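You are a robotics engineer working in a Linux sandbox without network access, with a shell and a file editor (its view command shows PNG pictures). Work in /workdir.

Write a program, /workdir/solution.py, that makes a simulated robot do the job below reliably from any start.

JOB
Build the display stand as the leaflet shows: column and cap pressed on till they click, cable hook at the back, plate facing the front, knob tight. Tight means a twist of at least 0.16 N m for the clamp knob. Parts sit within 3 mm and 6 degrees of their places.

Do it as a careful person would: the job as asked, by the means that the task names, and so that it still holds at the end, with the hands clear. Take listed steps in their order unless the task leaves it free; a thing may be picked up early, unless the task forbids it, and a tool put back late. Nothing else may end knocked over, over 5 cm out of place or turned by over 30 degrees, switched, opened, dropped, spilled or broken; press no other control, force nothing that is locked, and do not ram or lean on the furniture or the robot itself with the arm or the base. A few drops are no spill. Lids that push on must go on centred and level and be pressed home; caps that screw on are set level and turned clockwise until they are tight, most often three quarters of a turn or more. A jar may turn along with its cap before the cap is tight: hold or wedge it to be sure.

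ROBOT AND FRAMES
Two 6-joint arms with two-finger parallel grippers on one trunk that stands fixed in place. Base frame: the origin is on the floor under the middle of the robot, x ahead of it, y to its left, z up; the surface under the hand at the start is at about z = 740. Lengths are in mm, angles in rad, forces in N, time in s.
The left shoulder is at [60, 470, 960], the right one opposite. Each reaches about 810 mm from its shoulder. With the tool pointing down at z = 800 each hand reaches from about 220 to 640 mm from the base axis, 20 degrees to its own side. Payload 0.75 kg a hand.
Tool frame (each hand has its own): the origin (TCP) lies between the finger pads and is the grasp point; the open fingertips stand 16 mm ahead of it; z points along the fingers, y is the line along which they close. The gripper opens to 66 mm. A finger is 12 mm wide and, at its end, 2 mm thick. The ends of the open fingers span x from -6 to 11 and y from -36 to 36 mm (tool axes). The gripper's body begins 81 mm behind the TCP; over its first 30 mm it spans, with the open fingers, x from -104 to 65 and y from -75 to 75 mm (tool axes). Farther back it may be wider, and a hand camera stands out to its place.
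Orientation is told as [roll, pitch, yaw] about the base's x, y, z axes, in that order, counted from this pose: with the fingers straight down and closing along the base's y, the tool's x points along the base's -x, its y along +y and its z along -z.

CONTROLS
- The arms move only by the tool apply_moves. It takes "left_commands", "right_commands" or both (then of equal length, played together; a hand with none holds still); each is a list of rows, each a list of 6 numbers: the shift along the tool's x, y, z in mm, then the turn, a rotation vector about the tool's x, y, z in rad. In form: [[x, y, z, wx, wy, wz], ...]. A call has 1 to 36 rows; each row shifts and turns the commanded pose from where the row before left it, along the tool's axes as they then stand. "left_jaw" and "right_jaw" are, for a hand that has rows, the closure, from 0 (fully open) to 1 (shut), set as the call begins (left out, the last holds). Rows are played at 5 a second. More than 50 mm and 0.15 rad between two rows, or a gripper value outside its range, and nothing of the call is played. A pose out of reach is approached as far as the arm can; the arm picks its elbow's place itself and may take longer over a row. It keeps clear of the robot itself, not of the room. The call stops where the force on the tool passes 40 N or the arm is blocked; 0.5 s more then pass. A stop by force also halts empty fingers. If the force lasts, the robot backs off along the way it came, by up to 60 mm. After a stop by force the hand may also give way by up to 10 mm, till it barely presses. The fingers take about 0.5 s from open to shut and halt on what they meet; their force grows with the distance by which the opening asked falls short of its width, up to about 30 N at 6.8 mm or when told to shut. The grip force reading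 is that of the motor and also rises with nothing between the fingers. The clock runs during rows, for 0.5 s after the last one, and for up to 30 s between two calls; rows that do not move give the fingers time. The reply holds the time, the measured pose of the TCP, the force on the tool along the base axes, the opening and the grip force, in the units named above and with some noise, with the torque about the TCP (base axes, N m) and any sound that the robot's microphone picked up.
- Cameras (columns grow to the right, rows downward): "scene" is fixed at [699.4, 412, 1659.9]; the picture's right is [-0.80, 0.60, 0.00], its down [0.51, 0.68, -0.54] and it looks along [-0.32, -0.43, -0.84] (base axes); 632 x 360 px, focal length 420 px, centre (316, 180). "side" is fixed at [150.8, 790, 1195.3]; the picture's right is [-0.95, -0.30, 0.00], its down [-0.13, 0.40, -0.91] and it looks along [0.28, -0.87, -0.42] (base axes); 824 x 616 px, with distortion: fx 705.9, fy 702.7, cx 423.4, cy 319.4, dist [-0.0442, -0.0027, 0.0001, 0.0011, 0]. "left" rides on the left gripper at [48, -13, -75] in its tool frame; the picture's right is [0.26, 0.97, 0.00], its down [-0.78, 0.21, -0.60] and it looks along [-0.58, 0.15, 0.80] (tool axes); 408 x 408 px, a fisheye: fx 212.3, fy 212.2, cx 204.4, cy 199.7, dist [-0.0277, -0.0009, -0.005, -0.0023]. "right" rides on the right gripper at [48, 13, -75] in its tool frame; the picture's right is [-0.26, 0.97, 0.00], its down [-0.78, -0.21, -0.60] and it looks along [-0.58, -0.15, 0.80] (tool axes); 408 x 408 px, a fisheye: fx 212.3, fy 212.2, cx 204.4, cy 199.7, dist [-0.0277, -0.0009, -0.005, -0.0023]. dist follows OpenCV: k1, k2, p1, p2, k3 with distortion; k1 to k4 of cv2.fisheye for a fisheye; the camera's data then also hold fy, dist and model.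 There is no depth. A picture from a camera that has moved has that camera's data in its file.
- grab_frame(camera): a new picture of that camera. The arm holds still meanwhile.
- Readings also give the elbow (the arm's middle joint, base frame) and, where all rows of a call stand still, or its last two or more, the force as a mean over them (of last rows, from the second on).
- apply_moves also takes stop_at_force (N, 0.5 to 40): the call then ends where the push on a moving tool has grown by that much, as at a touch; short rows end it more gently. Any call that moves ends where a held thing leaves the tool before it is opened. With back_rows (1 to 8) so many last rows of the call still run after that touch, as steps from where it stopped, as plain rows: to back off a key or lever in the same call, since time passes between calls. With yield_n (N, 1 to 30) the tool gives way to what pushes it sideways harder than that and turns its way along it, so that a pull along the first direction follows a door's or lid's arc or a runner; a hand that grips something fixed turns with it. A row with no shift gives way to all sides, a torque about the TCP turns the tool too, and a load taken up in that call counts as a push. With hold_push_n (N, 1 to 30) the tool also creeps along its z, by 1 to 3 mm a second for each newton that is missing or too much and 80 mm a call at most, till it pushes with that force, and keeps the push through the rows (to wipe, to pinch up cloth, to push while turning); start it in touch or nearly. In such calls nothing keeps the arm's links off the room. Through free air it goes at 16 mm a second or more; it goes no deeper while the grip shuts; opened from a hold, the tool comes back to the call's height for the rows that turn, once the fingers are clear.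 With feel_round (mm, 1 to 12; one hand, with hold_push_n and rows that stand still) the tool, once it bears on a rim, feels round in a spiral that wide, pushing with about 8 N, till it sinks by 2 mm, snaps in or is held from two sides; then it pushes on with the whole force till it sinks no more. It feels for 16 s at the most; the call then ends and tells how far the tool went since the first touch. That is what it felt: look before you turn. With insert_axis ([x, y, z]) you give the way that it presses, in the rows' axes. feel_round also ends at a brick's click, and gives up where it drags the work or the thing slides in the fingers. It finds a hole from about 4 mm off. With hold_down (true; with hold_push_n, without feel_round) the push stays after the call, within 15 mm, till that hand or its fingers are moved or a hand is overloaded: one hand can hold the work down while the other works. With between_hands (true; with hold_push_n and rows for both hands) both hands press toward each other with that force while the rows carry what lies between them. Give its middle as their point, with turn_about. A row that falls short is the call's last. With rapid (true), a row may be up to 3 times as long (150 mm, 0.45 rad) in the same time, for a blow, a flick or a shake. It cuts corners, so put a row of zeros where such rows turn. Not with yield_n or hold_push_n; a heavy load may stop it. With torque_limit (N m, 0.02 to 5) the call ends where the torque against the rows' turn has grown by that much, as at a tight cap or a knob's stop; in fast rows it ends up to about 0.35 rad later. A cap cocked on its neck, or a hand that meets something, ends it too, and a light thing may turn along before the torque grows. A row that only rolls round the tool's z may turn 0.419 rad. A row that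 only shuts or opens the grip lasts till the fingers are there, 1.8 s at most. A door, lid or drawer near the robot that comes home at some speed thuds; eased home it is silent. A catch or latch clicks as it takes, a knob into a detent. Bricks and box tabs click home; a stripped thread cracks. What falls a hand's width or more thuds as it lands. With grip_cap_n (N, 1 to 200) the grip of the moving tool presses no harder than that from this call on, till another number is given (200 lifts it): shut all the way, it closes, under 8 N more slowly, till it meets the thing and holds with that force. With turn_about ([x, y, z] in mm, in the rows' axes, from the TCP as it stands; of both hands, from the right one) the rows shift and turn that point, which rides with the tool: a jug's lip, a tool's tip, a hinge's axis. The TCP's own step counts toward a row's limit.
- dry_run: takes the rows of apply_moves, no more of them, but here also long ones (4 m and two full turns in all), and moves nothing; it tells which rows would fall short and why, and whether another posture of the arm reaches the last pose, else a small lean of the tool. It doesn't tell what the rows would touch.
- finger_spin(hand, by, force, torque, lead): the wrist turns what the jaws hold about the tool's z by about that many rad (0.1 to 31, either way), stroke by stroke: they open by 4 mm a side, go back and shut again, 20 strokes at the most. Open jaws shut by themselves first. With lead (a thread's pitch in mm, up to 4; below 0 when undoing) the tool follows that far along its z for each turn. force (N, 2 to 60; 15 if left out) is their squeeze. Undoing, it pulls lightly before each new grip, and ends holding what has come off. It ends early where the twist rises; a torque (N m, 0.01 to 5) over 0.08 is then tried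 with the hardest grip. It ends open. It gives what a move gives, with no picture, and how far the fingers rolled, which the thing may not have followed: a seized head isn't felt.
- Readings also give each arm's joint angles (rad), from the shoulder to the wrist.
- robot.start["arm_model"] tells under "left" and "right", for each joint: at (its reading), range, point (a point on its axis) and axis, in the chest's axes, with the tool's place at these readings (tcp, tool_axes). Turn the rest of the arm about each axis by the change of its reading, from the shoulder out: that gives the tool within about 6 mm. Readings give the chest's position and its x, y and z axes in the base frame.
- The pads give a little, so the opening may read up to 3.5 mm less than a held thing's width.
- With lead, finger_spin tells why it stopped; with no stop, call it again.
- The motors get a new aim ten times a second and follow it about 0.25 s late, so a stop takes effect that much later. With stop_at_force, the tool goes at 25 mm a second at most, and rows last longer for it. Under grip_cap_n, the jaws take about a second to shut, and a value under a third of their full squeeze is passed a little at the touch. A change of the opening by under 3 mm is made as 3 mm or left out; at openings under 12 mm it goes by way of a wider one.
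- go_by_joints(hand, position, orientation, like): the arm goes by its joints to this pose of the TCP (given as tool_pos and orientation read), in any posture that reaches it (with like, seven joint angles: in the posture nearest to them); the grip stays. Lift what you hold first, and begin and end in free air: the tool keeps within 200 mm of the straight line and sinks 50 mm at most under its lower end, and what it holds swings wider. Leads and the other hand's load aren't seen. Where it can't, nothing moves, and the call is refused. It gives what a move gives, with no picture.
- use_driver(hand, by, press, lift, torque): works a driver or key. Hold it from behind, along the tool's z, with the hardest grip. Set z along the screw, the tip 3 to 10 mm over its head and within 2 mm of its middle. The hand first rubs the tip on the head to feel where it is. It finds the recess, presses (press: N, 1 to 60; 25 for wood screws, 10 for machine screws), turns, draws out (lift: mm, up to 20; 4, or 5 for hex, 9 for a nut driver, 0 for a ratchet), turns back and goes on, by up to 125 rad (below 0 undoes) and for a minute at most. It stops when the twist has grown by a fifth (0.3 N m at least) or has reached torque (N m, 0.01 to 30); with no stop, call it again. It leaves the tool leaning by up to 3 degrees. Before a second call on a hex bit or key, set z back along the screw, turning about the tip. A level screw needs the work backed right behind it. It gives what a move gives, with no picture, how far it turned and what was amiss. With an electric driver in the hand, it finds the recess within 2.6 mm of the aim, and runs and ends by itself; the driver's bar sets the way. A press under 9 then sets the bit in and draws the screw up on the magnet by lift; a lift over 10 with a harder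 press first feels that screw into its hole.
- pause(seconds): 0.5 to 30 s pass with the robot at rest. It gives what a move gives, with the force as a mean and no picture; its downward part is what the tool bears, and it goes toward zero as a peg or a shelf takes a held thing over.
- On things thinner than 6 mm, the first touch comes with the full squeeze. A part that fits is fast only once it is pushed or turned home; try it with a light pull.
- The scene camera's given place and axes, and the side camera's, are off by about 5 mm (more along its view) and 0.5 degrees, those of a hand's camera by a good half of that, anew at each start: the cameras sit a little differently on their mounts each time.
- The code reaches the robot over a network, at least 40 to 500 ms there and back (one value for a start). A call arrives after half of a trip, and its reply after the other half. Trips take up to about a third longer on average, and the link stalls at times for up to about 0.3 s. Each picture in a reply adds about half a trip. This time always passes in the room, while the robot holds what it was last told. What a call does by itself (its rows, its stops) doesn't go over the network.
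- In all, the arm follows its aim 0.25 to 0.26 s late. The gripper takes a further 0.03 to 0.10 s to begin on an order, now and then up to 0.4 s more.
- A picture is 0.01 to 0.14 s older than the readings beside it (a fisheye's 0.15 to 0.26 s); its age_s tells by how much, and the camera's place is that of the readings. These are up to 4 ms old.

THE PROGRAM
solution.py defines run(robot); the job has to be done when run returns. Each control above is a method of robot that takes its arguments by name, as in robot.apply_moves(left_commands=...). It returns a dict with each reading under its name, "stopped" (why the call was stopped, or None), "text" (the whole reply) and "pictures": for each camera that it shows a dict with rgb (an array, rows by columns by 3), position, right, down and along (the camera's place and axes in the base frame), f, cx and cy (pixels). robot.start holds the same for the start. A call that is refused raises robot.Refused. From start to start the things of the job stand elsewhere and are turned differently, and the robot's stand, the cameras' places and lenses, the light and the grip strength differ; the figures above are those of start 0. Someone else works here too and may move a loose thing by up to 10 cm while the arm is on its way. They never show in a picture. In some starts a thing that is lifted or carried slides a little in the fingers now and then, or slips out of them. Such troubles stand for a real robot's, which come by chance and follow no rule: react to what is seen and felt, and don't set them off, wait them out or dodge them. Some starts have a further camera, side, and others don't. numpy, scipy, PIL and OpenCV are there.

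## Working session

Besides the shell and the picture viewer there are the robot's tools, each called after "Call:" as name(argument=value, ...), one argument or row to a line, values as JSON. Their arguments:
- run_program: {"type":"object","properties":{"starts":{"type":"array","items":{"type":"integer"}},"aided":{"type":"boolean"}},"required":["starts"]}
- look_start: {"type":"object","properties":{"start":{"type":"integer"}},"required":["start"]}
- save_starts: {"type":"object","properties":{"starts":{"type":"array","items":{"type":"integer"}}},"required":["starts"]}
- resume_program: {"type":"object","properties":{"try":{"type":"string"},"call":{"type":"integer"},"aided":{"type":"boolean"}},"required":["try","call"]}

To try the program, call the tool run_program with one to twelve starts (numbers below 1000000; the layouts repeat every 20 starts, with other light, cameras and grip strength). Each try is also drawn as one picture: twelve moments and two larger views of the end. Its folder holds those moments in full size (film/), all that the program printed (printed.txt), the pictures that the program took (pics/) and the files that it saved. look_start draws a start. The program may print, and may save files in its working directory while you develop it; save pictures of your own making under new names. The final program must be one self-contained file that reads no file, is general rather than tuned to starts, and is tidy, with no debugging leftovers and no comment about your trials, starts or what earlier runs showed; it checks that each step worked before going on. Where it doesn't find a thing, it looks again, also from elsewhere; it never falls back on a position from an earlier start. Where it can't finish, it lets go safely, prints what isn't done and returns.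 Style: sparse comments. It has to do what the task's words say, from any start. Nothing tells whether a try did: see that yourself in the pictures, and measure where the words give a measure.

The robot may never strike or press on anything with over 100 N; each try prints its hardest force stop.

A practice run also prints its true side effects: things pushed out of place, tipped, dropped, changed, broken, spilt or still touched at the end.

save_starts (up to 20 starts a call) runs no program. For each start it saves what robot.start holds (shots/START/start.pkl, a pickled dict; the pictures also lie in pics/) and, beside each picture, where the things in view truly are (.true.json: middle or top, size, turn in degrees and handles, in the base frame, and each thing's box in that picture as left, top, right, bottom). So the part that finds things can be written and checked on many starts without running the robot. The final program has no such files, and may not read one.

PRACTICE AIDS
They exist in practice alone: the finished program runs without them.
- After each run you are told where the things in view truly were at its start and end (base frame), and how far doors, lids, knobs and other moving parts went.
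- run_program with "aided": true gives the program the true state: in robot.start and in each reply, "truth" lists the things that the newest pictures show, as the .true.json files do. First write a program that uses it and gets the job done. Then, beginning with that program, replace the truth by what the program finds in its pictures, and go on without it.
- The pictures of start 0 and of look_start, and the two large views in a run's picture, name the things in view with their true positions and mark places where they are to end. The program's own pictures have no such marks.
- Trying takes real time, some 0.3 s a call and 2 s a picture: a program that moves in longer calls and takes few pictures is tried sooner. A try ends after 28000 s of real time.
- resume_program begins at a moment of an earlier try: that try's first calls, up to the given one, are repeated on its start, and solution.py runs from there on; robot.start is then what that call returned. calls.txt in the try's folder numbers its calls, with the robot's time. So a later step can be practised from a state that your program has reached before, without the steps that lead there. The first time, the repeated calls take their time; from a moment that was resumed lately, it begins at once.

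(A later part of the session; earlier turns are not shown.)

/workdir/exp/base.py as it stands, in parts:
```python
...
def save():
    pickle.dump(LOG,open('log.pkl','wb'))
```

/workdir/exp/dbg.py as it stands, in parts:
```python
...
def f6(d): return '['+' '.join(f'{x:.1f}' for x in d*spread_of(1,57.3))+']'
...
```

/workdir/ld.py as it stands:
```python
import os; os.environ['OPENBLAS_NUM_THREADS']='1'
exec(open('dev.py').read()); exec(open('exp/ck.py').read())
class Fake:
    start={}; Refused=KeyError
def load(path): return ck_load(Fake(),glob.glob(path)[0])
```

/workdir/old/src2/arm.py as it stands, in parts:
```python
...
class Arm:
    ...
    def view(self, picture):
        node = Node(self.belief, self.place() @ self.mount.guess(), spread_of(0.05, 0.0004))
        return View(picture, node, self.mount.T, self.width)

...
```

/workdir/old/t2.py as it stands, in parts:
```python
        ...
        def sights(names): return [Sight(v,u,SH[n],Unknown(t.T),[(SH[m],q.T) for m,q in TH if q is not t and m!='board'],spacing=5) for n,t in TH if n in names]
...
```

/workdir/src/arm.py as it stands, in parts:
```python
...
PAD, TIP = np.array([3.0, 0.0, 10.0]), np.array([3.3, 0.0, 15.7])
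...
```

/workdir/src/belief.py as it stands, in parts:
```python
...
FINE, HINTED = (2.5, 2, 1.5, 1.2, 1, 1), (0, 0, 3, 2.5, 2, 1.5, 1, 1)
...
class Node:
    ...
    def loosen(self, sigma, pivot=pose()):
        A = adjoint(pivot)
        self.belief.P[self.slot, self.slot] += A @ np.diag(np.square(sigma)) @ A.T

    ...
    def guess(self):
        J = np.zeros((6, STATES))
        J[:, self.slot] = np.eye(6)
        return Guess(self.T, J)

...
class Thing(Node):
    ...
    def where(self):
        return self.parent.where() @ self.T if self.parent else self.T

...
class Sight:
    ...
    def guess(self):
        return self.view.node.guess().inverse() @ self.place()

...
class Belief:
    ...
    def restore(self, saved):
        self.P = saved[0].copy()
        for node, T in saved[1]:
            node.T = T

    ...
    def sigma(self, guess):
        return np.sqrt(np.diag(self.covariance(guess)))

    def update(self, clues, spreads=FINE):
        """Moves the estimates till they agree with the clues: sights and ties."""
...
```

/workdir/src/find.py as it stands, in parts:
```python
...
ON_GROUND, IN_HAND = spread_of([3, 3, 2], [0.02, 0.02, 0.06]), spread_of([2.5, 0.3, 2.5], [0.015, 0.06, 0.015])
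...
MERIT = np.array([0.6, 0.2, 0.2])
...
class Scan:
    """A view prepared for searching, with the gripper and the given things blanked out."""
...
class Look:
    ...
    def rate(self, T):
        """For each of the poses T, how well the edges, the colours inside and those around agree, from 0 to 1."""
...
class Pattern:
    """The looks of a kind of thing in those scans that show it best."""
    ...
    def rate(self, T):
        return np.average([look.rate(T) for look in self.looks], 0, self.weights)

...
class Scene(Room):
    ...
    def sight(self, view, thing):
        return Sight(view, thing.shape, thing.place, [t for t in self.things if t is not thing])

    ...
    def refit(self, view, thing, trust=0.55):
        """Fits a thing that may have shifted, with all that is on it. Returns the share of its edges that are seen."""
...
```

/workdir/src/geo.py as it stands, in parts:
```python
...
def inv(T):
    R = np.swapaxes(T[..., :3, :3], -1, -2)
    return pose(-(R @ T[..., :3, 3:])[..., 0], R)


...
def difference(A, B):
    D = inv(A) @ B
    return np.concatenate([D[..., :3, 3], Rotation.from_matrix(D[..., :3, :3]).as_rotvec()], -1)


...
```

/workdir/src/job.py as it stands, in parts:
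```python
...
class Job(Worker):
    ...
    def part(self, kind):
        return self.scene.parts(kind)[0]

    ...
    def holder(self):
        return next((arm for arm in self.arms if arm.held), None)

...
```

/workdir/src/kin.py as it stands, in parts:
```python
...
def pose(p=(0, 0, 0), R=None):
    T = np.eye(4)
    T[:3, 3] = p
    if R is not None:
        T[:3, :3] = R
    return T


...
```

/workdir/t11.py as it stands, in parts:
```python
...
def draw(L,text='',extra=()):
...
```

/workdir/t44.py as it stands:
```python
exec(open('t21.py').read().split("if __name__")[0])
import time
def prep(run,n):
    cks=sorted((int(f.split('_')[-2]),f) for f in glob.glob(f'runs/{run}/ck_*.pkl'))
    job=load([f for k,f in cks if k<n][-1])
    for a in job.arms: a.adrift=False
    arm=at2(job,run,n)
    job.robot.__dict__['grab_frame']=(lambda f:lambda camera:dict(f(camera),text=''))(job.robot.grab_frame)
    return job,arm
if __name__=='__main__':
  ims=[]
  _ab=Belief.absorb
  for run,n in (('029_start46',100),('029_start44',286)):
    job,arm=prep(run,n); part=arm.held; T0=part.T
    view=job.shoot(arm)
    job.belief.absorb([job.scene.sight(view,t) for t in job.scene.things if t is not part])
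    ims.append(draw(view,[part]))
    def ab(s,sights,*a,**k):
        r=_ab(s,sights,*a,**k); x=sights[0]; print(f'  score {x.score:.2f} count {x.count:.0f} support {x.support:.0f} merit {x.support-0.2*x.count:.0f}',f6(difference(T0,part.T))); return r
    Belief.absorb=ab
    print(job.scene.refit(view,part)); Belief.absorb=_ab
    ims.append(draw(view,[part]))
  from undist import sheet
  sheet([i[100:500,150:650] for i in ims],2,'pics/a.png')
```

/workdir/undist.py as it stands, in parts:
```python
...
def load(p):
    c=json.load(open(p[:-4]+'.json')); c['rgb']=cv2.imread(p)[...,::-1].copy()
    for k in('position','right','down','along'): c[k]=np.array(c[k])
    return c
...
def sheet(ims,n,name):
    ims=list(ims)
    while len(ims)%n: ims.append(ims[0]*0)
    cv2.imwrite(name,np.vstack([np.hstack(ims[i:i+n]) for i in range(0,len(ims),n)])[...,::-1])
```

```bash
cd /workdir; sed -n '395,560p' runs/032_start116/printed.txt | grep -v -E " learn |anchor" | cut -c1-190
```

```text
[273]      on seat [2.6 1.2 50.2 -0.3 0.0 -0.0]
[275]     settle 1.1 in 2 calls [0.0 -0.9 -0.7 0.3 0.2 -0.0]
[277]     refit plate 0.61 moved [-0.1 0.0 0.0 0.0 0.1 0.0]
[277]      on seat [0.4 -0.3 29.8 -0.1 0.3 -0.1]
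[279]     exert 6 d [ 0.6 -0.1  0.1] F [-2.5, -2.8, 2.9]
[281]     grip 39 -> 39.2
[281]     withdraw right
[282] == plate real 2047 sim 660
[284]     refit foot 0.89 moved [-0.1 0.3 -0.1 0.0 -0.1 -0.1]
[284]     seen on post plate 1.00 (69.5,0.1,39.4 y9.4 t4.2) true[420.0, -28.0, 916.0] y64 t5 mine[415. -30. 916.]
The plate is on.
[284] == cap real 2059 sim 663
[284]   reach right cap at (340.9,128.5,748.2 y179.8 t0.0) tilt 23 q [ 1.08  1.16  0.64  0.22  0.96 -0.58] true[345.0, 130.0, 757.0] y-180 t0 mine[341. 129. 757.]
[286]     refit cap 0.39 moved [-24.6 -28.8 13.8 0.6 -0.8 -0.6]
Trouble: the cap has shifted.
[288]     grip 63 -> 63.0
[288]     withdraw right
[289] == cap real 2096 sim 684
[289]   reach left cap at (365.6,157.2,762.1 y179.1 t1.0) tilt 37 q [ 1.02  0.49  2.08 -1.21  0.53  2.11] true[377.0, 180.0, 757.0] y-181 t0 mine[366. 157. 771.]
[292]     refit cap 0.43 moved [-1.9 -20.8 -9.8 -0.1 0.6 -0.6]
Trouble: the cap has shifted.
[292] == cap real 2115 sim 695
[292]   reach left cap at (367.7,177.9,752.1 y178.5 t0.5) tilt 38 q [ 0.47  0.52  2.1   1.32  0.59 -2.25] true[377.0, 180.0, 757.0] y-181 t0 mine[368. 178. 761.]
[294]     refit cap 0.53 moved [-5.4 -1.0 -3.9 4.4 0.2 -0.1]
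[296]     refit cap 0.58 moved [0.8 -6.8 1.1 -4.6 0.1 -0.1]
[297]     settle 1.1 in 1 calls [-1.0 0.6 0.2 0.0 -0.1 0.5]
[298]     settle 1.4 in 0 calls [0.4 0.3 -1.6 -0.1 -0.2 0.0]
[299]     grip 0 -> 35.8
[301]     refit cap 0.39 moved [0.0 0.3 0.4 -0.3 -0.1 0.1]
[301]   picked width 35.8 off [-0.8 0.0 1.6 -0.0 0.4 -0.1]
[301] == cap real 2160 sim 716
[301]   install cap left low 0 entry 8 tilt 38
[303]     refit cap 0.52 moved [-0.1 -23.4 -0.9 -82.3 -0.1 -0.7]
[303]     refit foot 0.84 moved [0.2 -0.0 0.1 0.0 -0.0 -0.1]
[303]      on seat [-5.2 -20.7 20.9 -81.7 -0.3 0.8]
Trouble: the cap has shifted in the fingers.
[304]     withdraw left
[306]     refit cap 0.45 moved [0.0 2.8 4.6 3.3 0.1 0.0]
[306] == cap real 2203 sim 732
[306]   put (351.4,178.1,766.5 y-90.0 t90.0)
[308]     refit cap 0.42 moved [-0.1 3.9 26.7 84.2 0.3 0.5]
[308]      on seat [-239.1 -152.4 -144.3 -5.1 -1.2 35.4]
Trouble: the cap has shifted in the fingers.
[310]     refit cap 0.55 moved [-0.2 9.9 14.7 97.1 0.6 0.4]
[310] == cap real 2238 sim 743
[310]   install cap left low 0 entry 8 tilt 64
[313]     refit cap 0.44 moved [0.4 5.6 -14.0 4.5 -0.3 -0.1]
[313]     refit foot 0.89 moved [0.0 0.1 -0.1 0.0 -0.0 -0.0]
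[313]      on seat [3.2 1.8 8.9 3.9 -0.7 0.4]
[314]     settle 0.9 in 1 calls [-0.8 -0.4 0.8 0.1 0.1 0.2]
[316]     refit cap 0.42 moved [0.0 -0.3 -0.0 1.1 -0.1 -0.0]
[316]      on seat [0.0 -0.6 3.0 0.6 -0.3 -0.2]
[318]     exert 10 d [ 0.  -0.4  2.1] F [-0.3, 0.9, 11.8]
[319]     exert 15 d [-0.3 -0.2  1.8] F [1.0, -1.0, 21.2]
[320]     exert 19 d [-0.4 -0.3  1.7] F [-1.7, 3.0, 25.0]
[321]     exert 22 d [-0.4 -0.3  1.6] F [-0.8, 2.2, 29.1]
[322]     exert 25 d [-0.4 -0.6  1.5] F [-0.8, 3.5, 32.5]
[323]     exert 28 d [-0.5 -0.4  0.8] F [-3.3, 6.3, 34.5]
[324]     exert 31 d [-2.4 -0.1 -6.9] F [-7.0, 11.9, 35.7]
[326]     refit cap 0.60 moved [0.3 17.1 -8.4 10.4 -0.3 0.1]
[326]      on seat [1.4 24.4 -40.0 13.0 -1.3 0.2]
Trouble: the cap did not go in straight.
[327]     withdraw left
[329]     refit cap 0.40 moved [0.8 -3.7 -2.8 25.1 -0.3 -1.4]
[329] == cap real 2463 sim 785
[329]   put (388.5,244.6,766.5 y-45.0 t90.0)
[331]    >> heard: pop, thud
[331]    >> stopped in row 23 (left hand): the held thing left the tool; the commanded pose is now the measured one
Trouble: the cap slipped out of the fingers.
[334]    >> heard: thud
[352]   find ['knob'] 9 views; missing []
[352] == cap real 2662 sim 843
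[352]   seek cap
[352] == cap real 2662 sim 843
[354]     refit foot 0.00 moved [0.0 0.0 0.0 0.0 0.0 0.0]
Trouble: the foot is not where it was.
[354]   find_again foot
[357]     refit foot 0.00 moved [0.0 0.0 0.0 0.0 0.0 0.0]
[382]   find ['foot'] 12 views; missing []
[382] == cap real 2802 sim 917
[385]     refit foot 0.87 moved [0.4 -0.0 0.0 -0.0 0.1 0.0]
[385]     seen on post cap 0.00 (-0.1,-0.0,192.2 y-0.1 t0.2) true[558.0, 21.0, 763.0] y36 t44 mine[502.  39. 963.]
[387]     refit foot 0.87 moved [-0.1 -0.3 0.1 0.0 0.0 0.2]
[387]     seen on post cap 0.00 (-0.0,-0.1,192.4 y-0.1 t0.3) true[558.0, 21.0, 763.0] y36 t44 mine[503.  40. 964.]
[389]     refit foot 0.88 moved [-0.0 0.3 -0.1 -0.0 -0.0 -0.2]
[389]     seen on post cap 0.00 (-0.1,-0.2,192.4 y-0.0 t0.2) true[558.0, 21.0, 763.0] y36 t44 mine[503.  40. 963.]
Trouble: the cap is not on its post.
[389] == cap real 2851 sim 940
[389]   seek cap
```

View /workdir/runs/032_start116/film.png

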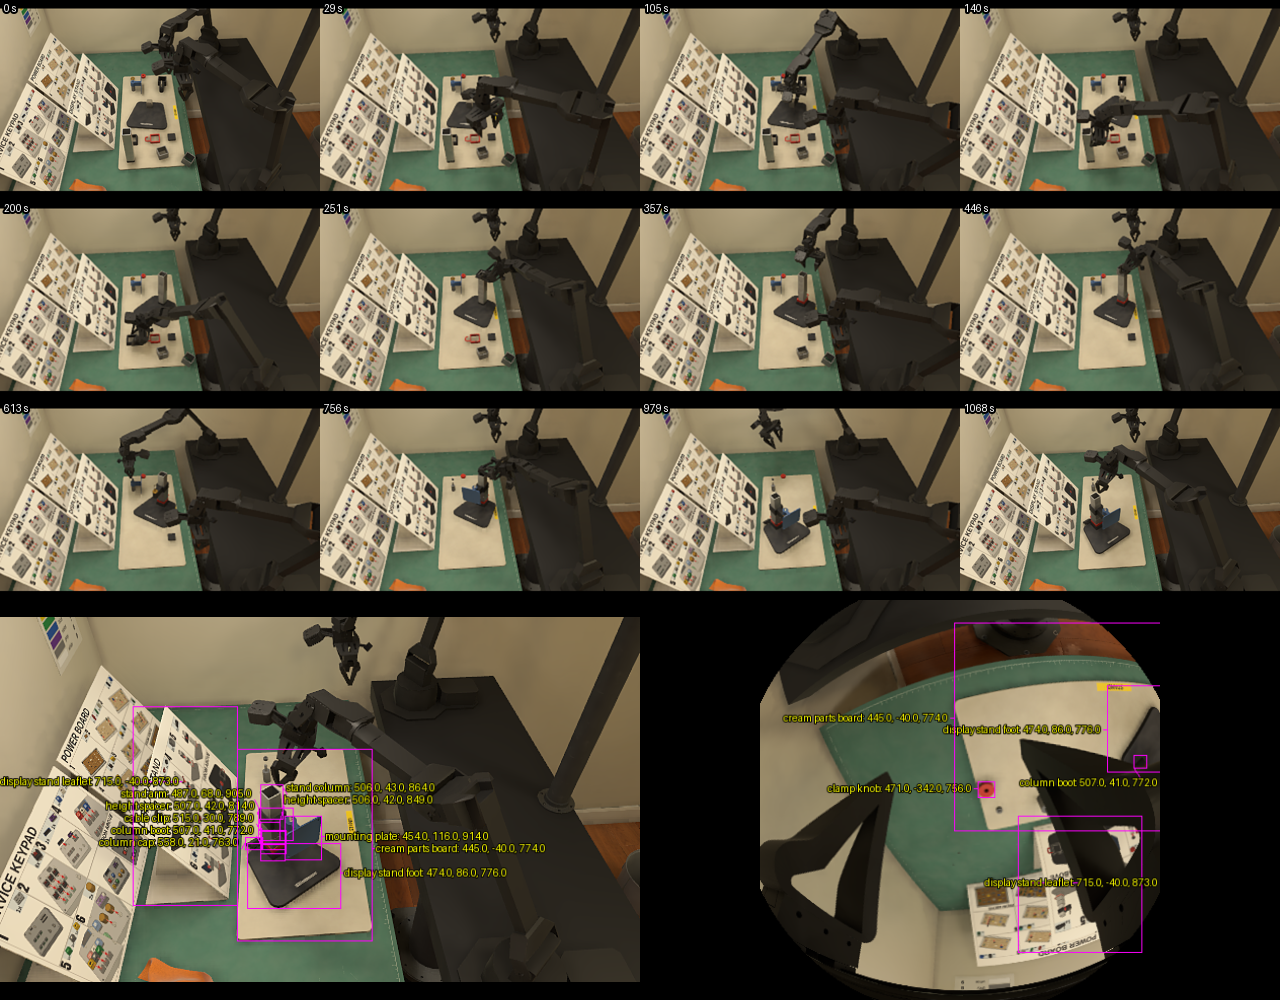

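```bash
cd /workdir; cat show.py; python3 show.py 032_start116 296 301 303 306 308 310 313 316 326
```

```text
import sys,glob,cv2,numpy as np
from undist import sheet
d=sorted(glob.glob(f'runs/{sys.argv[1]}*'))[0]; F=sorted(glob.glob(d+'/v*.jpg'))
if len(sys.argv)==2: print(' '.join(f.split('/')[-1][1:-4] for f in F)); sys.exit()
ims=[]
for a in sys.argv[2:]:
    f=[x for x in F if x.split('/')[-1].startswith('v%04d'%int(a))][0]; im=cv2.imread(f)[...,::-1].copy()
    cv2.putText(im,f.split('/')[-1][1:-4],(5,20),0,0.6,(255,255,0),2); ims.append(im)
n=1 if len(ims)==1 else 2 if len(ims)<=4 else 3
if len(ims)>2: ims=[cv2.resize(i,None,fx=.8 if n==2 else .6,fy=.8 if n==2 else .6,interpolation=cv2.INTER_AREA) for i in ims]
sheet(ims,n,'pics/a.png')Traceback (most recent call last):
  File "/workdir/show.py", line 7, in <module>
    f=[x for x in F if x.split('/')[-1].startswith('v%04d'%int(a))][0]; im=cv2.imread(f)[...,::-1].copy()
      ~~~~~~~~~~~~~~~~~~~~~~~~~~~~~~~~~~~~~~~~~~~~~~~~~~~~~~~~~~~~~^^^
IndexError: list index out of range
```

View /workdir/pics/a.png

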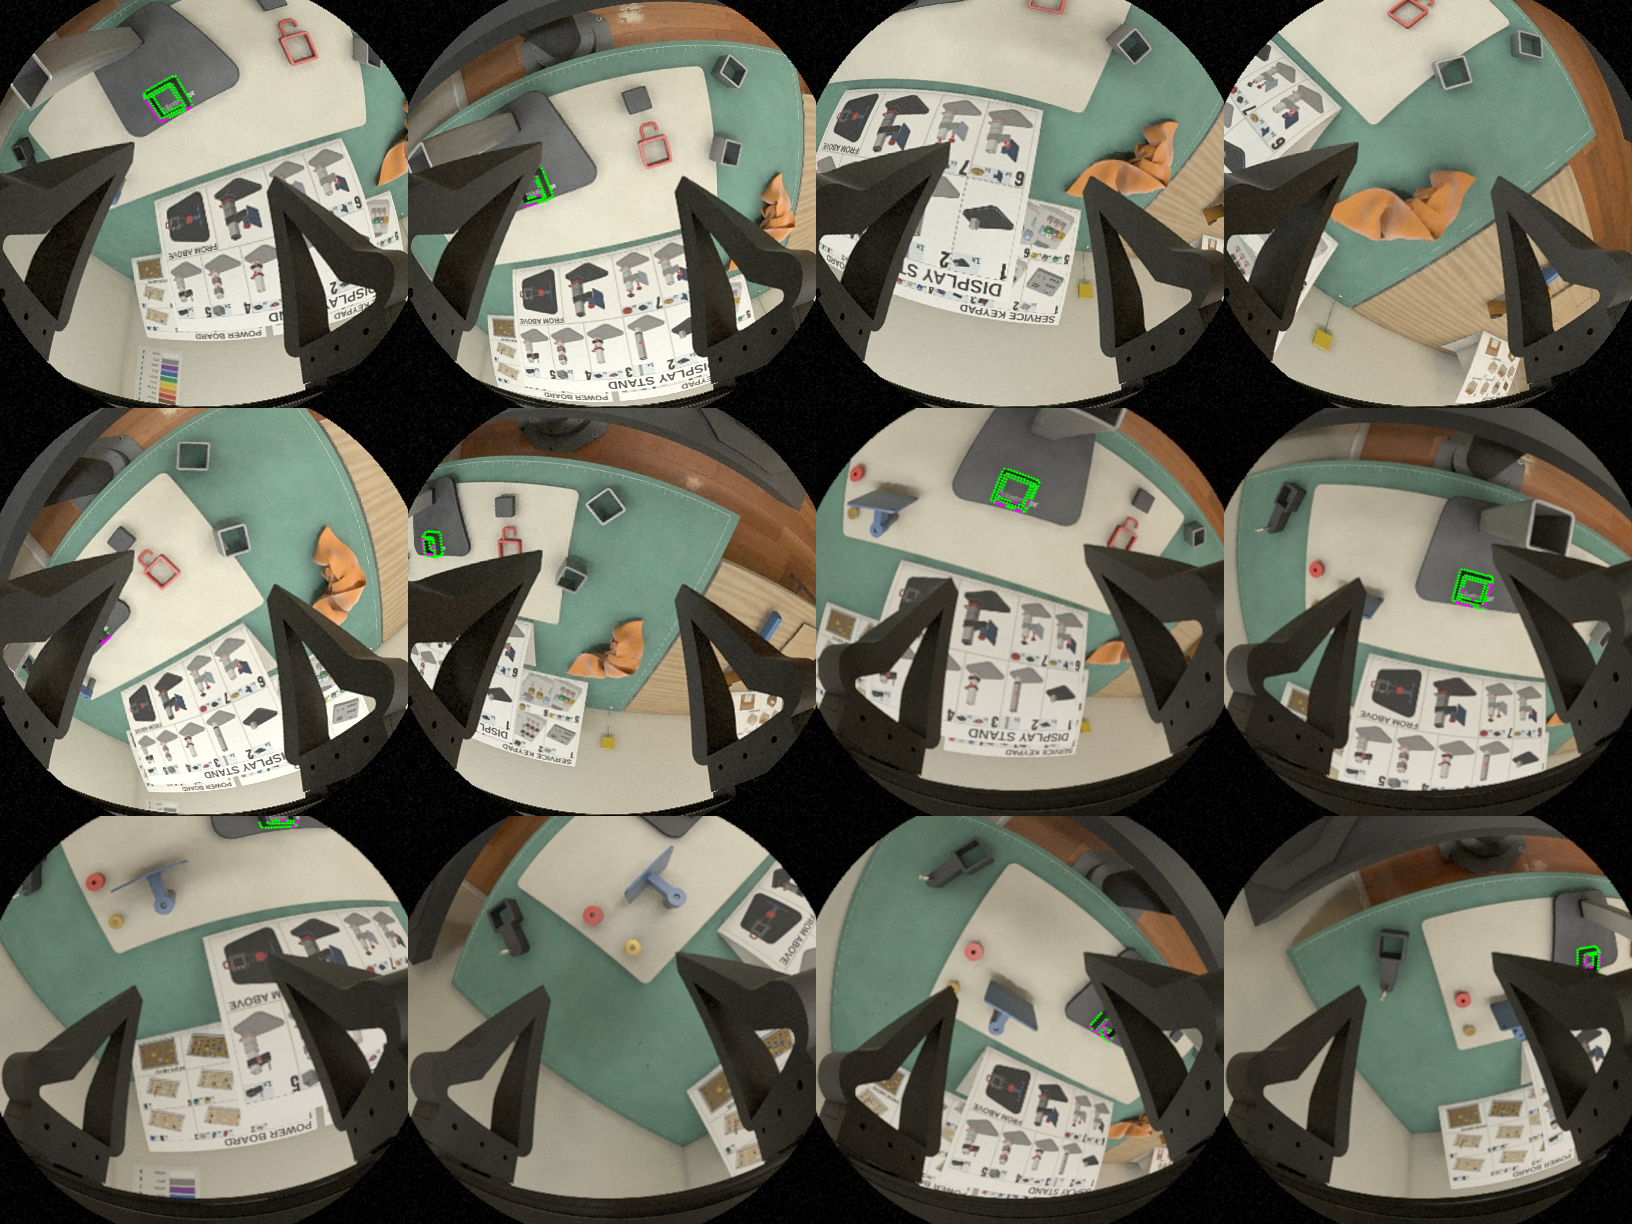

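```bash
cd /workdir; python3 show.py 032_start116 | tr ' ' '\n' | awk -F_ '$1>=284 && $1<=335' | tr '\n' ' '; python3 show.py 032_start116 286 292 294 296 301 303 308 313 326; ls runs/032_start116/pics | head -5;  ls runs/032_start116/pics | wc -l
```

```text
0284_foot 0284_post_plate 0286_cap 0292_cap 0294_cap 0296_cap 0301_cap 0303_cap 0308_cap 0313_cap 0316_cap 0326_cap 000_left.json
000_left.png
000_right.json
000_right.png
000_scene.json
278
```

View /workdir/pics/a.png

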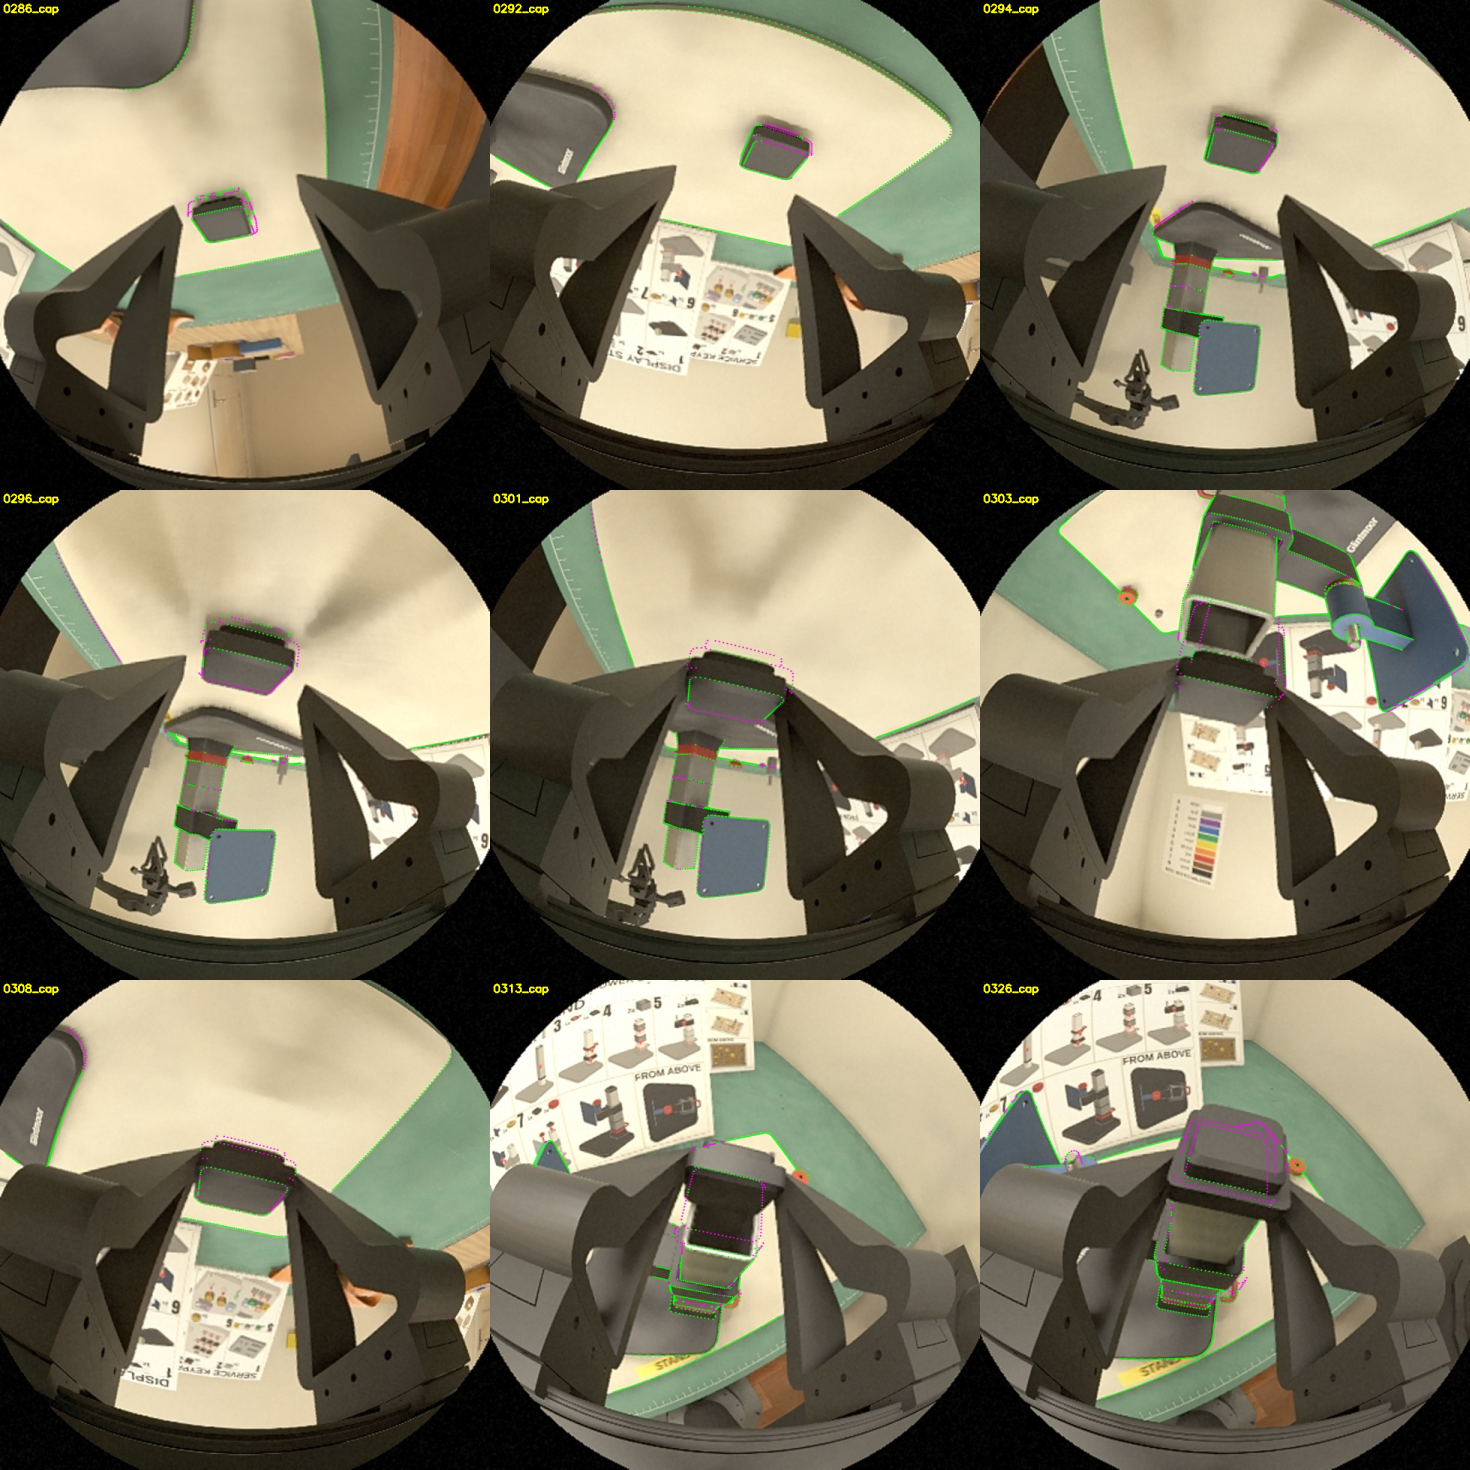

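```bash
cd /workdir; cat t46.py; cat rp.py | head -60; ls runs/032_start116/ck_* | tail -22
```

```text
exec(open('t44.py').read().split("if __name__=='__main__':\n  ims")[0])
CASES=[('028_start22',243),('028_start30',208),('028_start35',117),('028_start35',124),('028_start37',149),('028_start38',63),
('029_start40',62),('029_start40',68),('029_start43',169),('029_start43',215),('029_start44',91),('029_start44',286),('029_start46',100),
('029_start47',103),('029_start47',125),('029_start47',128),('029_start47',132),('029_start47',196),('029_start52',130),('029_start53',177),('029_start53',298),
('029_start58',56),('029_start58',100),('029_start58',212),('029_start58',340)]
def logged(run,n):
    for l in open(f'runs/{run}/printed.txt'):
        m=re.match(r'\[(\d+)\]\s+refit (\w+) ([\d.]+) moved \[(.*)\]',l)
        if m and int(m[1])==n: return np.array(m[4].split(),float)/spread_of(1,57.3)
def held_case(run,n):
    job,arm=prep(run,n)
    if not arm.held:
        cks=sorted((int(f.split('_')[-2]),f) for f in glob.glob(f'runs/{run}/ck_*.pkl'))
        job,arm=prep(run,[k for k,f in cks if k>=n][0]+0.5) if 0 else (None,None)
        job=load([f for k,f in cks if k>=n][0])
        for a in job.arms: a.adrift=False
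        arm=at2(job,run,n)
        job.robot.__dict__['grab_frame']=(lambda f:lambda camera:dict(f(camera),text=''))(job.robot.grab_frame)
        d=logged(run,n); arm.held.T=arm.held.T@inv(pose(d[:3],rotvec(d[3:]))); arm.held.loosen(spread_of(1,0.02))
    view=job.shoot(arm)
    job.belief.absorb([job.scene.sight(view,t) for t in job.scene.things if t is not arm.held])
    return job,arm,view
if __name__=='__main__':
  ims=[]; _ab=Belief.absorb
  from undist import sheet
  for i in (list(map(int,sys.argv[1:])) or range(len(CASES))):
    run,n=CASES[i]
    job,arm,view=held_case(run,n); part=arm.held; T0=part.T
    a=draw(view,[part]); print(i,run,n,part.kind,'logged',f6(logged(run,n)))
    def ab(s,sights,*a,**k):
        r=_ab(s,sights,*a,**k); x=sights[0]; print(f'    score {x.score:.2f} count {x.count:.0f} support {x.support:.0f} merit {x.support-0.2*x.count:.0f}',f6(difference(T0,part.T))); return r
    Belief.absorb=ab
    r=job.scene.refit(view,part); Belief.absorb=_ab
    print('  ->',round(r,2),f6(difference(T0,part.T)))
    b=draw(view,[part])
    for im in (a,b):
        im=im[170:560,190:630].copy(); cv2.putText(im,f'{i} {run[4:]} {n}',(5,18),0,0.55,(255,255,0),2); ims.append(im)
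  for k in range(0,len(ims),12): sheet(ims[k:k+12],4,f'pics/a{k//12}.png')
exec(open('ld.py').read())
import undist
def picture(run,n):
    d=glob.glob(f'runs/{run}*')[0]
    grabs=[int(l.split()[0]) for l in open(d+'/calls.txt') if 'grab_frame' in l]
    F=[f for f in sorted(glob.glob(d+'/pics/*.png'),key=lambda f:int(f.split('/')[-1].split('_')[0])) if not f.split('/')[-1].startswith('000_')]
    f=F[grabs.index(n)]; return f.split('_')[-1][:-4],undist.load(f)
def at(job,run,n):
    name,pic=picture(run,n); arm=[a for a in job.arms if a.name==name][0]
    arm.angles=inverse(name,camera_pose(pic)@inv(arm.given_mount))
    job.robot.__dict__['grab_frame']=lambda camera:{'pictures':{name:pic}}
    return arm
src=open('exp/dbg.py').read()
exec(src[src.index('def fmt'):src.index('def snap')])
def draw(view,things,scale=2): return overlay(view,[(t.shape,inv(view.node.T)@t.where(),[(o.shape,o.where()) for o in things if o is not t]) for t in things],scale)
runs/032_start116/ck_0189_spacer.pkl
runs/032_start116/ck_0200_spacer.pkl
runs/032_start116/ck_0203_arm.pkl
runs/032_start116/ck_0211_arm.pkl
runs/032_start116/ck_0225_arm.pkl
runs/032_start116/ck_0228_washer.pkl
runs/032_start116/ck_0239_washer.pkl
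runs/032_start116/ck_0252_washer.pkl
runs/032_start116/ck_0255_plate.pkl
runs/032_start116/ck_0267_plate.pkl
runs/032_start116/ck_0282_plate.pkl
runs/032_start116/ck_0284_cap.pkl
runs/032_start116/ck_0289_cap.pkl
runs/032_start116/ck_0292_cap.pkl
runs/032_start116/ck_0301_cap.pkl
runs/032_start116/ck_0306_cap.pkl
runs/032_start116/ck_0310_cap.pkl
runs/032_start116/ck_0329_cap.pkl
runs/032_start116/ck_0352_cap.pkl
runs/032_start116/ck_0382_cap.pkl
runs/032_start116/ck_0389_cap.pkl
runs/032_start116/ck_0430_cap.pkl
```

```bash
cd /workdir; cat t44.py ld.py; cat src/shape.py
```

```text
exec(open('t21.py').read().split("if __name__")[0])
import time
def prep(run,n):
    cks=sorted((int(f.split('_')[-2]),f) for f in glob.glob(f'runs/{run}/ck_*.pkl'))
    job=load([f for k,f in cks if k<n][-1])
    for a in job.arms: a.adrift=False
    arm=at2(job,run,n)
    job.robot.__dict__['grab_frame']=(lambda f:lambda camera:dict(f(camera),text=''))(job.robot.grab_frame)
    return job,arm
if __name__=='__main__':
  ims=[]
  _ab=Belief.absorb
  for run,n in (('029_start46',100),('029_start44',286)):
    job,arm=prep(run,n); part=arm.held; T0=part.T
    view=job.shoot(arm)
    job.belief.absorb([job.scene.sight(view,t) for t in job.scene.things if t is not part])
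    ims.append(draw(view,[part]))
    def ab(s,sights,*a,**k):
        r=_ab(s,sights,*a,**k); x=sights[0]; print(f'  score {x.score:.2f} count {x.count:.0f} support {x.support:.0f} merit {x.support-0.2*x.count:.0f}',f6(difference(T0,part.T))); return r
    Belief.absorb=ab
    print(job.scene.refit(view,part)); Belief.absorb=_ab
    ims.append(draw(view,[part]))
  from undist import sheet
  sheet([i[100:500,150:650] for i in ims],2,'pics/a.png')
import os; os.environ['OPENBLAS_NUM_THREADS']='1'
exec(open('dev.py').read()); exec(open('exp/ck.py').read())
class Fake:
    start={}; Refused=KeyError
def load(path): return ck_load(Fake(),glob.glob(path)[0])
# Shapes

def rect(x0, x1, y0, y1, r=0.0):
    e = 1e-3
    return np.array([[x1 - r + e, y0 + r], [x1 - r + e, y1 - r + e], [x0 + r, y1 - r + e], [x0 + r, y0 + r]])


def square(size, r=0.0):
    return rect(-size / 2, size / 2, -size / 2, size / 2, r)


def planes_of(points):
    return np.unique(ConvexHull(points).equations.round(4), axis=0)


def lift(xy, z):
    xy = np.asarray(xy, float)
    return np.concatenate([xy, np.full(xy.shape[:-1] + (1,), float(z))], -1)


def side_normals(core):
    d = unit(np.roll(core, -1, 0) - core)
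    return np.c_[d[:, 1], -d[:, 0]]


def corner_arcs(core, count):
    """For each corner of a polygon, outward directions that sweep round it."""
    n = side_normals(core)
    a1 = np.arctan2(n[:, 1], n[:, 0])
    a0 = np.roll(a1, 1)
    a = a0[:, None] + ((a1 - a0) % (2 * np.pi))[:, None] * np.asarray(count)
    return np.stack([np.cos(a), np.sin(a)], -1)


class Shape:
    """Convex pieces (some with a bore) and points along their rounded edges."""

    def __init__(self, step=1.5):
        self.step = step
        self.pieces, self.corners, self.rows = [], [], []

    def solid(self, points, bore=None):
        self.pieces.append((planes_of(points), bore))
        self.corners.append(np.asarray(points, float))

    def edge(self, a, b, n1, n2, radius=0.0, weight=1.0):
        a, b = np.asarray(a, float), np.asarray(b, float)
        length = np.linalg.norm(b - a)
        count = int(round(length / self.step))
        for f in (np.arange(count) + 0.5) / max(count, 1):
            self.rows.append(np.r_[a + f * (b - a), (b - a) / length, unit(n1), unit(n2), radius, weight])

    def rim(self, core, r, z, up, slope, fillet, weight, inward=False, frame=np.eye(4), painted=False):
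        normals = side_normals(core)
        spots = []
        for a, b, n in zip(core, np.roll(core, -1, 0), normals):
            count = int(round(np.linalg.norm(b - a) / self.step))
            spots += [(a + (b - a) * (i + 0.5) / count + r * n, n) for i in range(count)]
        count = int(round(r * np.pi / 2 / self.step))
        if count:
            for c, arc in zip(core, corner_arcs(core, (np.arange(count) + 0.5) / count)):
                spots += [(c + r * n, n) for n in arc]
        for p, n in spots:
            side = unit(lift(-n if inward else n, slope))
            top = unit(side + 0.05 * UP) if painted else up * UP
            a = lift(p, z) - fillet * (side + top) / (1 + side @ top)
            R = frame[:3, :3]
            self.rows.append(np.r_[apply(frame, a), R @ [-n[1], n[0], 0], R @ side, R @ top, fillet, weight])

    def prism(self, core, r, z0, z1, taper=0.0, fillet=0.7, bore=None, rims=(1.0, 1.0), sides=1.0, frame=np.eye(4)):
        """A polygon grown by r, between two heights; its top is narrower by taper on each side."""
        normals = side_normals(core)
        before = np.roll(normals, 1, 0)
        round_one = np.ptp(core, axis=0).max() < 0.1
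        top = core if round_one else core - taper * (normals + before) / (1 + dot(normals, before))[:, None]
        r_top = r - taper if round_one else r
        slope = taper / (z1 - z0)
        arcs = corner_arcs(core, np.linspace(0, 1, 5 if r > 5 else 3))
        points = np.concatenate([lift(core[:, None] + r * arcs, z0), lift(top[:, None] + r_top * arcs, z1)])
        hole = None
        if bore is not None:
            around = (bore[0][:, None] + bore[1] * corner_arcs(bore[0], np.linspace(0, 1, 4))).reshape(-1, 2)
            hole = planes_of(apply(frame, np.r_[lift(around, z0 - 50), lift(around, z1 + 50)]))
        self.solid(apply(frame, points.reshape(-1, 3)), hole)
        for ring, radius, z, up, weight in ((core, r, z0, -1, rims[0]), (top, r_top, z1, 1, rims[1])):
            if weight:
                self.rim(ring, radius, z, up, slope, fillet, weight, frame=frame)
                if bore is not None:
                    self.rim(bore[0], bore[1], z, up, 0.0, min(fillet, 0.5), weight, True, frame)
        if sides:
            R = frame[:3, :3]
            for a, b, n1, n2 in zip(core, top, before, normals):
                self.edge(apply(frame, lift(a, z0 + fillet)), apply(frame, lift(b, z1 - fillet)),
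                          R @ lift(n1, slope), R @ lift(n2, slope), (r + r_top) / 2, sides)

    def wire(self, path, radius):
        path = np.asarray(path, float)
        for a, b in zip(path, path[1:]):
            out, up = unit(np.cross(b - a, [0, 0, 1])), np.array([0, 0, 1.0])
            for n1, n2 in ((out, up), (up, -out), (-out, -up), (-up, out)):
                self.edge(a, b, n1, n2, radius)
            self.solid([end + 0.9 * radius * n for end in (a, b) for n in (out, up, -out, -up)])

    def box(self, x0, x1, y0, y1, z0, z1):
        self.solid(list(itertools.product((x0, x1), (y0, y1), (z0, z1))))

    def done(self):
        E = np.array(self.rows).reshape(-1, 14)
        n1, n2, r = E[:, 6:9], E[:, 9:12], E[:, 12:13]
        buried = [self.distance(E[:, :3] + a * (r + 0.4) - 0.3 * b) < 0 for a, b in ((n1, n2), (n2, n1))]
        E = E[~buried[0] & ~buried[1]]
        self.axis, self.along, self.n1, self.n2 = E[:, 0:3], E[:, 3:6], E[:, 6:9], E[:, 9:12]
        self.radius, self.weight = E[:, 12], E[:, 13]
        self.points = np.concatenate(self.corners)
        self.centre, self.half = (self.points.min(0) + self.points.max(0)) / 2, np.ptp(self.points, axis=0) / 2
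        self.reach = np.linalg.norm(self.points - self.centre, axis=1).max()
        return self

    def blocked(self, P, eye, margin=0.0):
        """Which of the straight lines from the points P to the eye pass through this shape."""
        hit = np.zeros(len(P), bool)
        margin = np.reshape(margin, (-1, 1))
        for planes, bore in self.pieces:
            t0, t1 = span(planes, P, eye, margin)
            inside = t0 < t1
            if bore is not None and inside.any():
                s0, s1 = span(bore, P, eye, -margin)
                inside &= (t0 < s0) | (t1 > s1)
            hit |= inside
        return hit

    def distance(self, P):
        """Roughly how far the points lie outside the shape."""
        best = np.full(P.shape[:-1], np.inf)
        for planes, bore in self.pieces:
            d = (P @ planes[:, :3].T + planes[:, 3]).max(-1)
            if bore is not None:
                d = np.maximum(d, -(P @ bore[:, :3].T + bore[:, 3]).max(-1))
            best = np.minimum(best, d)
        return best

    def skin(self, spacing):
        """Points spread over the surface."""
        spots = []
        for corners in self.corners:
            for a, b, c in corners[ConvexHull(corners).simplices]:
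                n = int(max(norm(a - b), norm(b - c), norm(c - a)) / (0.6 * spacing)) + 1
                i, j = np.triu_indices(n + 1)
                spots.append(a + np.outer(i, b - a) / n + np.outer(j - i, c - a) / n)
        spots = np.concatenate([self.points] + spots)
        return spots[np.unique(np.floor(spots / spacing), axis=0, return_index=True)[1]]

    def outline(self, eye, stride=1):
        """The edge points seen from the eye: place, direction, outward side, weight, whether a contour."""
        k = slice(stride // 2, None, stride)
        a, t, n1, n2, r, w = self.axis[k], self.along[k], self.n1[k], self.n2[k], self.radius[k], self.weight[k]
        v = eye - a
        front1, front2 = dot(n1, v) > r, dot(n2, v) > r
        contour = front1 != front2
        keep = contour | (front1 & front2 & (r < 1.6))
        a, t, n1, n2, r, w, v, contour = (x[keep] for x in (a, t, n1, n2, r, w, v, contour))
        v = v - dot(v, t)[:, None] * t
        sine = np.clip(r / (np.linalg.norm(v, axis=1) + 1e-9), 0, 1)[:, None]
        m = unit(np.cross(t, v))
        m *= np.sign(dot(m, n1 + n2))[:, None]
        m = np.where(contour[:, None], m * np.sqrt(1 - sine ** 2) + unit(v) * sine, unit(n1 + n2))
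        p = a + r[:, None] * m
        keep = ~self.blocked(p + m * (0.25 + 0.45 * np.minimum(r, 1.6))[:, None], eye)
        return p[keep], t[keep], m[keep], w[keep], contour[keep]


def span(planes, P, eye, margin):
    start = P @ planes[:, :3].T + planes[:, 3] - margin
    rate = (eye - P) @ planes[:, :3].T
    rate = np.where(np.abs(rate) < 1e-9, 1e-9, rate)
    t = -start / rate
    return np.where(rate < 0, t, 0).max(1).clip(0, None), np.where(rate > 0, t, 1).min(1).clip(None, 1)
```

```bash
cd /workdir; cat > t52.py <<'EOF'
exec(open('t44.py').read().split("if __name__=='__main__':\n  ims")[0])
from undist import sheet
job=load('runs/032_start116/ck_0301_cap.pkl'); arm=job.holder(); part=arm.held; view=job.views[-1]; sc=job.scene
T0=part.T; print(arm.name,arm.calibrated,f6(difference(arm.given_mount,arm.mount.T)),job.belief.sigma(arm.mount.guess()),job.belief.sigma(part.guess()))
print('camera vs hand',f6(difference(view.node.T,arm.where()@arm.mount.T)))
scan=Scan(view); hand=arm.where(); ims=[draw(view,[part])]
res=[]; before=job.belief.save()
for dx in np.arange(-8,8.1,2):
  for dz in np.arange(-8,8.1,4):
    job.belief.restore(before); part.T=pose([dx,0,dz])@T0
    part.loosen(IN_HAND,inv(part.T)@pose(PAD)); s=sc.sight(view,part); job.belief.update([s],FINE)
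    r=Pattern([scan],'cap',part.where()).rate(part.where()[None])[0]
    res.append((s.score,s.count,s.support,r,part.T))
for sco,c,su,r,T in sorted(res,key=lambda r:-r[0])[:45:3]: print(f'{sco:.2f} count {c:.0f} merit {su-0.2*c:.0f} rate {r} {r@MERIT:.2f}',f6(difference(pose(),T@inv(T0))), (T[:3,3]-T0[:3,3]).round(1))
part.T=max(res,key=lambda r:r[0])[4]; ims.append(draw(view,[part]))
ims.append(cv2.resize((255*(view.rgb/255.)**0.6).astype(np.uint8),None,fx=2,fy=2,interpolation=cv2.INTER_CUBIC))
sheet([cv2.resize(i[200:450,280:560],None,fx=2,fy=2) for i in ims],3,'pics/a.png')
job.belief.restore(before)
_ab=Belief.absorb
def ab(s,sights,*a,**k):
    r=_ab(s,sights,*a,**k); x=sights[0]; print(f'    score {x.score:.2f} count {x.count:.0f} support {x.support:.0f} merit {x.support-0.2*x.count:.0f}',(part.T[:3,3]-T0[:3,3]).round(1),f6(difference(T0,part.T))); return r
Belief.absorb=ab; print(sc.refit(view,part))
EOF
python3 t52.py
```

```text
left True [1.5 2.5 -1.6 -0.2 0.2 0.1] [0.36 0.41 0.52 0.   0.   0.  ] [0.32 0.98 0.63 0.02 0.01 0.02]
camera vs hand [-0.0 0.0 0.0 -0.0 -0.0 0.0]
0.54 count 77 merit 28 rate [0.27 0.83 0.58] 0.45 [-5.1 -0.0 4.2 -0.0 -0.6 -0.0] [-5.4 -0.   4.3]
0.49 count 74 merit 23 rate [0.28 0.83 0.57] 0.45 [-6.0 -0.0 6.2 -0.1 -0.3 -0.1] [-6.1 -0.   6.3]
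0.35 count 86 merit 14 rate [0.26 0.66 0.6 ] 0.41 [0.9 0.1 -2.5 0.1 -1.3 -0.1] [ 0.5  0.1 -2.3]
0.34 count 83 merit 12 rate [0.27 0.68 0.6 ] 0.42 [-0.7 -0.1 2.3 -0.1 2.0 0.0] [-0.  -0.1  2. ]
0.30 count 81 merit 9 rate [0.19 0.85 0.3 ] 0.34 [-6.9 -0.0 -8.2 -0.1 -0.2 -0.0] [-7.   0.  -8.2]
0.25 count 79 merit 5 rate [0.24 0.7  0.58] 0.40 [-2.8 0.0 8.0 0.0 -0.1 0.2] [-2.8  0.   8.1]
0.19 count 82 merit -0 rate [0.24 0.69 0.59] 0.40 [-1.3 0.0 0.9 0.0 -1.2 -0.2] [-1.7 -0.   1. ]
0.17 count 85 merit -2 rate [0.07 0.82 0.31] 0.27 [-3.9 0.1 -8.7 0.2 -0.8 -0.1] [-4.2  0.1 -8.6]
0.15 count 83 merit -3 rate [0.12 0.44 0.65] 0.29 [7.2 -0.0 8.4 0.0 1.6 -0.0] [ 7.8 -0.   8.1]
0.14 count 86 merit -5 rate [0.01 0.59 0.61] 0.25 [3.1 0.0 -2.6 -0.1 0.5 0.1] [ 3.3  0.1 -2.7]
0.12 count 86 merit -6 rate [0.05 0.55 0.65] 0.27 [6.7 -0.1 -0.0 -0.1 -0.6 0.1] [ 6.5 -0.   0.1]
0.12 count 83 merit -6 rate [0.11 0.43 0.65] 0.28 [6.9 -0.0 8.7 0.0 -0.0 0.0] [ 6.9 -0.   8.7]
0.11 count 85 merit -7 rate [0.06 0.54 0.63] 0.27 [5.3 -0.1 4.0 -0.1 0.2 0.0] [ 5.3 -0.   4. ]
0.10 count 86 merit -8 rate [0.03 0.57 0.62] 0.25 [3.7 -0.1 -0.2 0.0 -0.2 0.1] [ 3.6 -0.1 -0.2]
0.08 count 72 merit -8 rate [0.02 0.83 0.36] 0.25 [-8.1 0.0 3.7 0.0 0.5 -0.0] [-7.9  0.   3.6]
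    score 0.39 count 84 support 34 merit 17 [-0.  0.  0.] [-0.0 0.0 -0.0 -0.0 0.0 0.1]
    score 0.39 count 84 support 34 merit 17 [-0.3  0.   0.1] [-0.0 0.3 0.1 0.5 0.0 0.1]
    score 0.38 count 82 support 32 merit 16 [-14.6  -0.1  -0.4] [0.1 11.3 9.3 49.8 -0.3 0.1]
    score 0.27 count 81 support 23 merit 7 [-20.2   0.2  -2.3] [-0.1 14.5 14.2 79.2 -0.3 0.0]
    score 0.32 count 83 support 28 merit 11 [-12.7  -0.3   0.4] [0.3 10.3 7.5 37.8 -0.1 0.0]
    score 0.26 count 85 support 23 merit 6 [ -4.7   0.  -11.3] [-0.0 -3.2 11.8 22.8 -0.1 0.0]
    score 0.27 count 81 support 23 merit 7 [-21.4  -0.3  -2.8] [0.3 15.2 15.3 91.2 -0.8 0.2]
    score 0.26 count 62 support 17 merit 5 [-19.2  -0.1  -1.1] [0.1 14.5 12.7 72.7 -0.4 0.1]
0.39271610779888194
```

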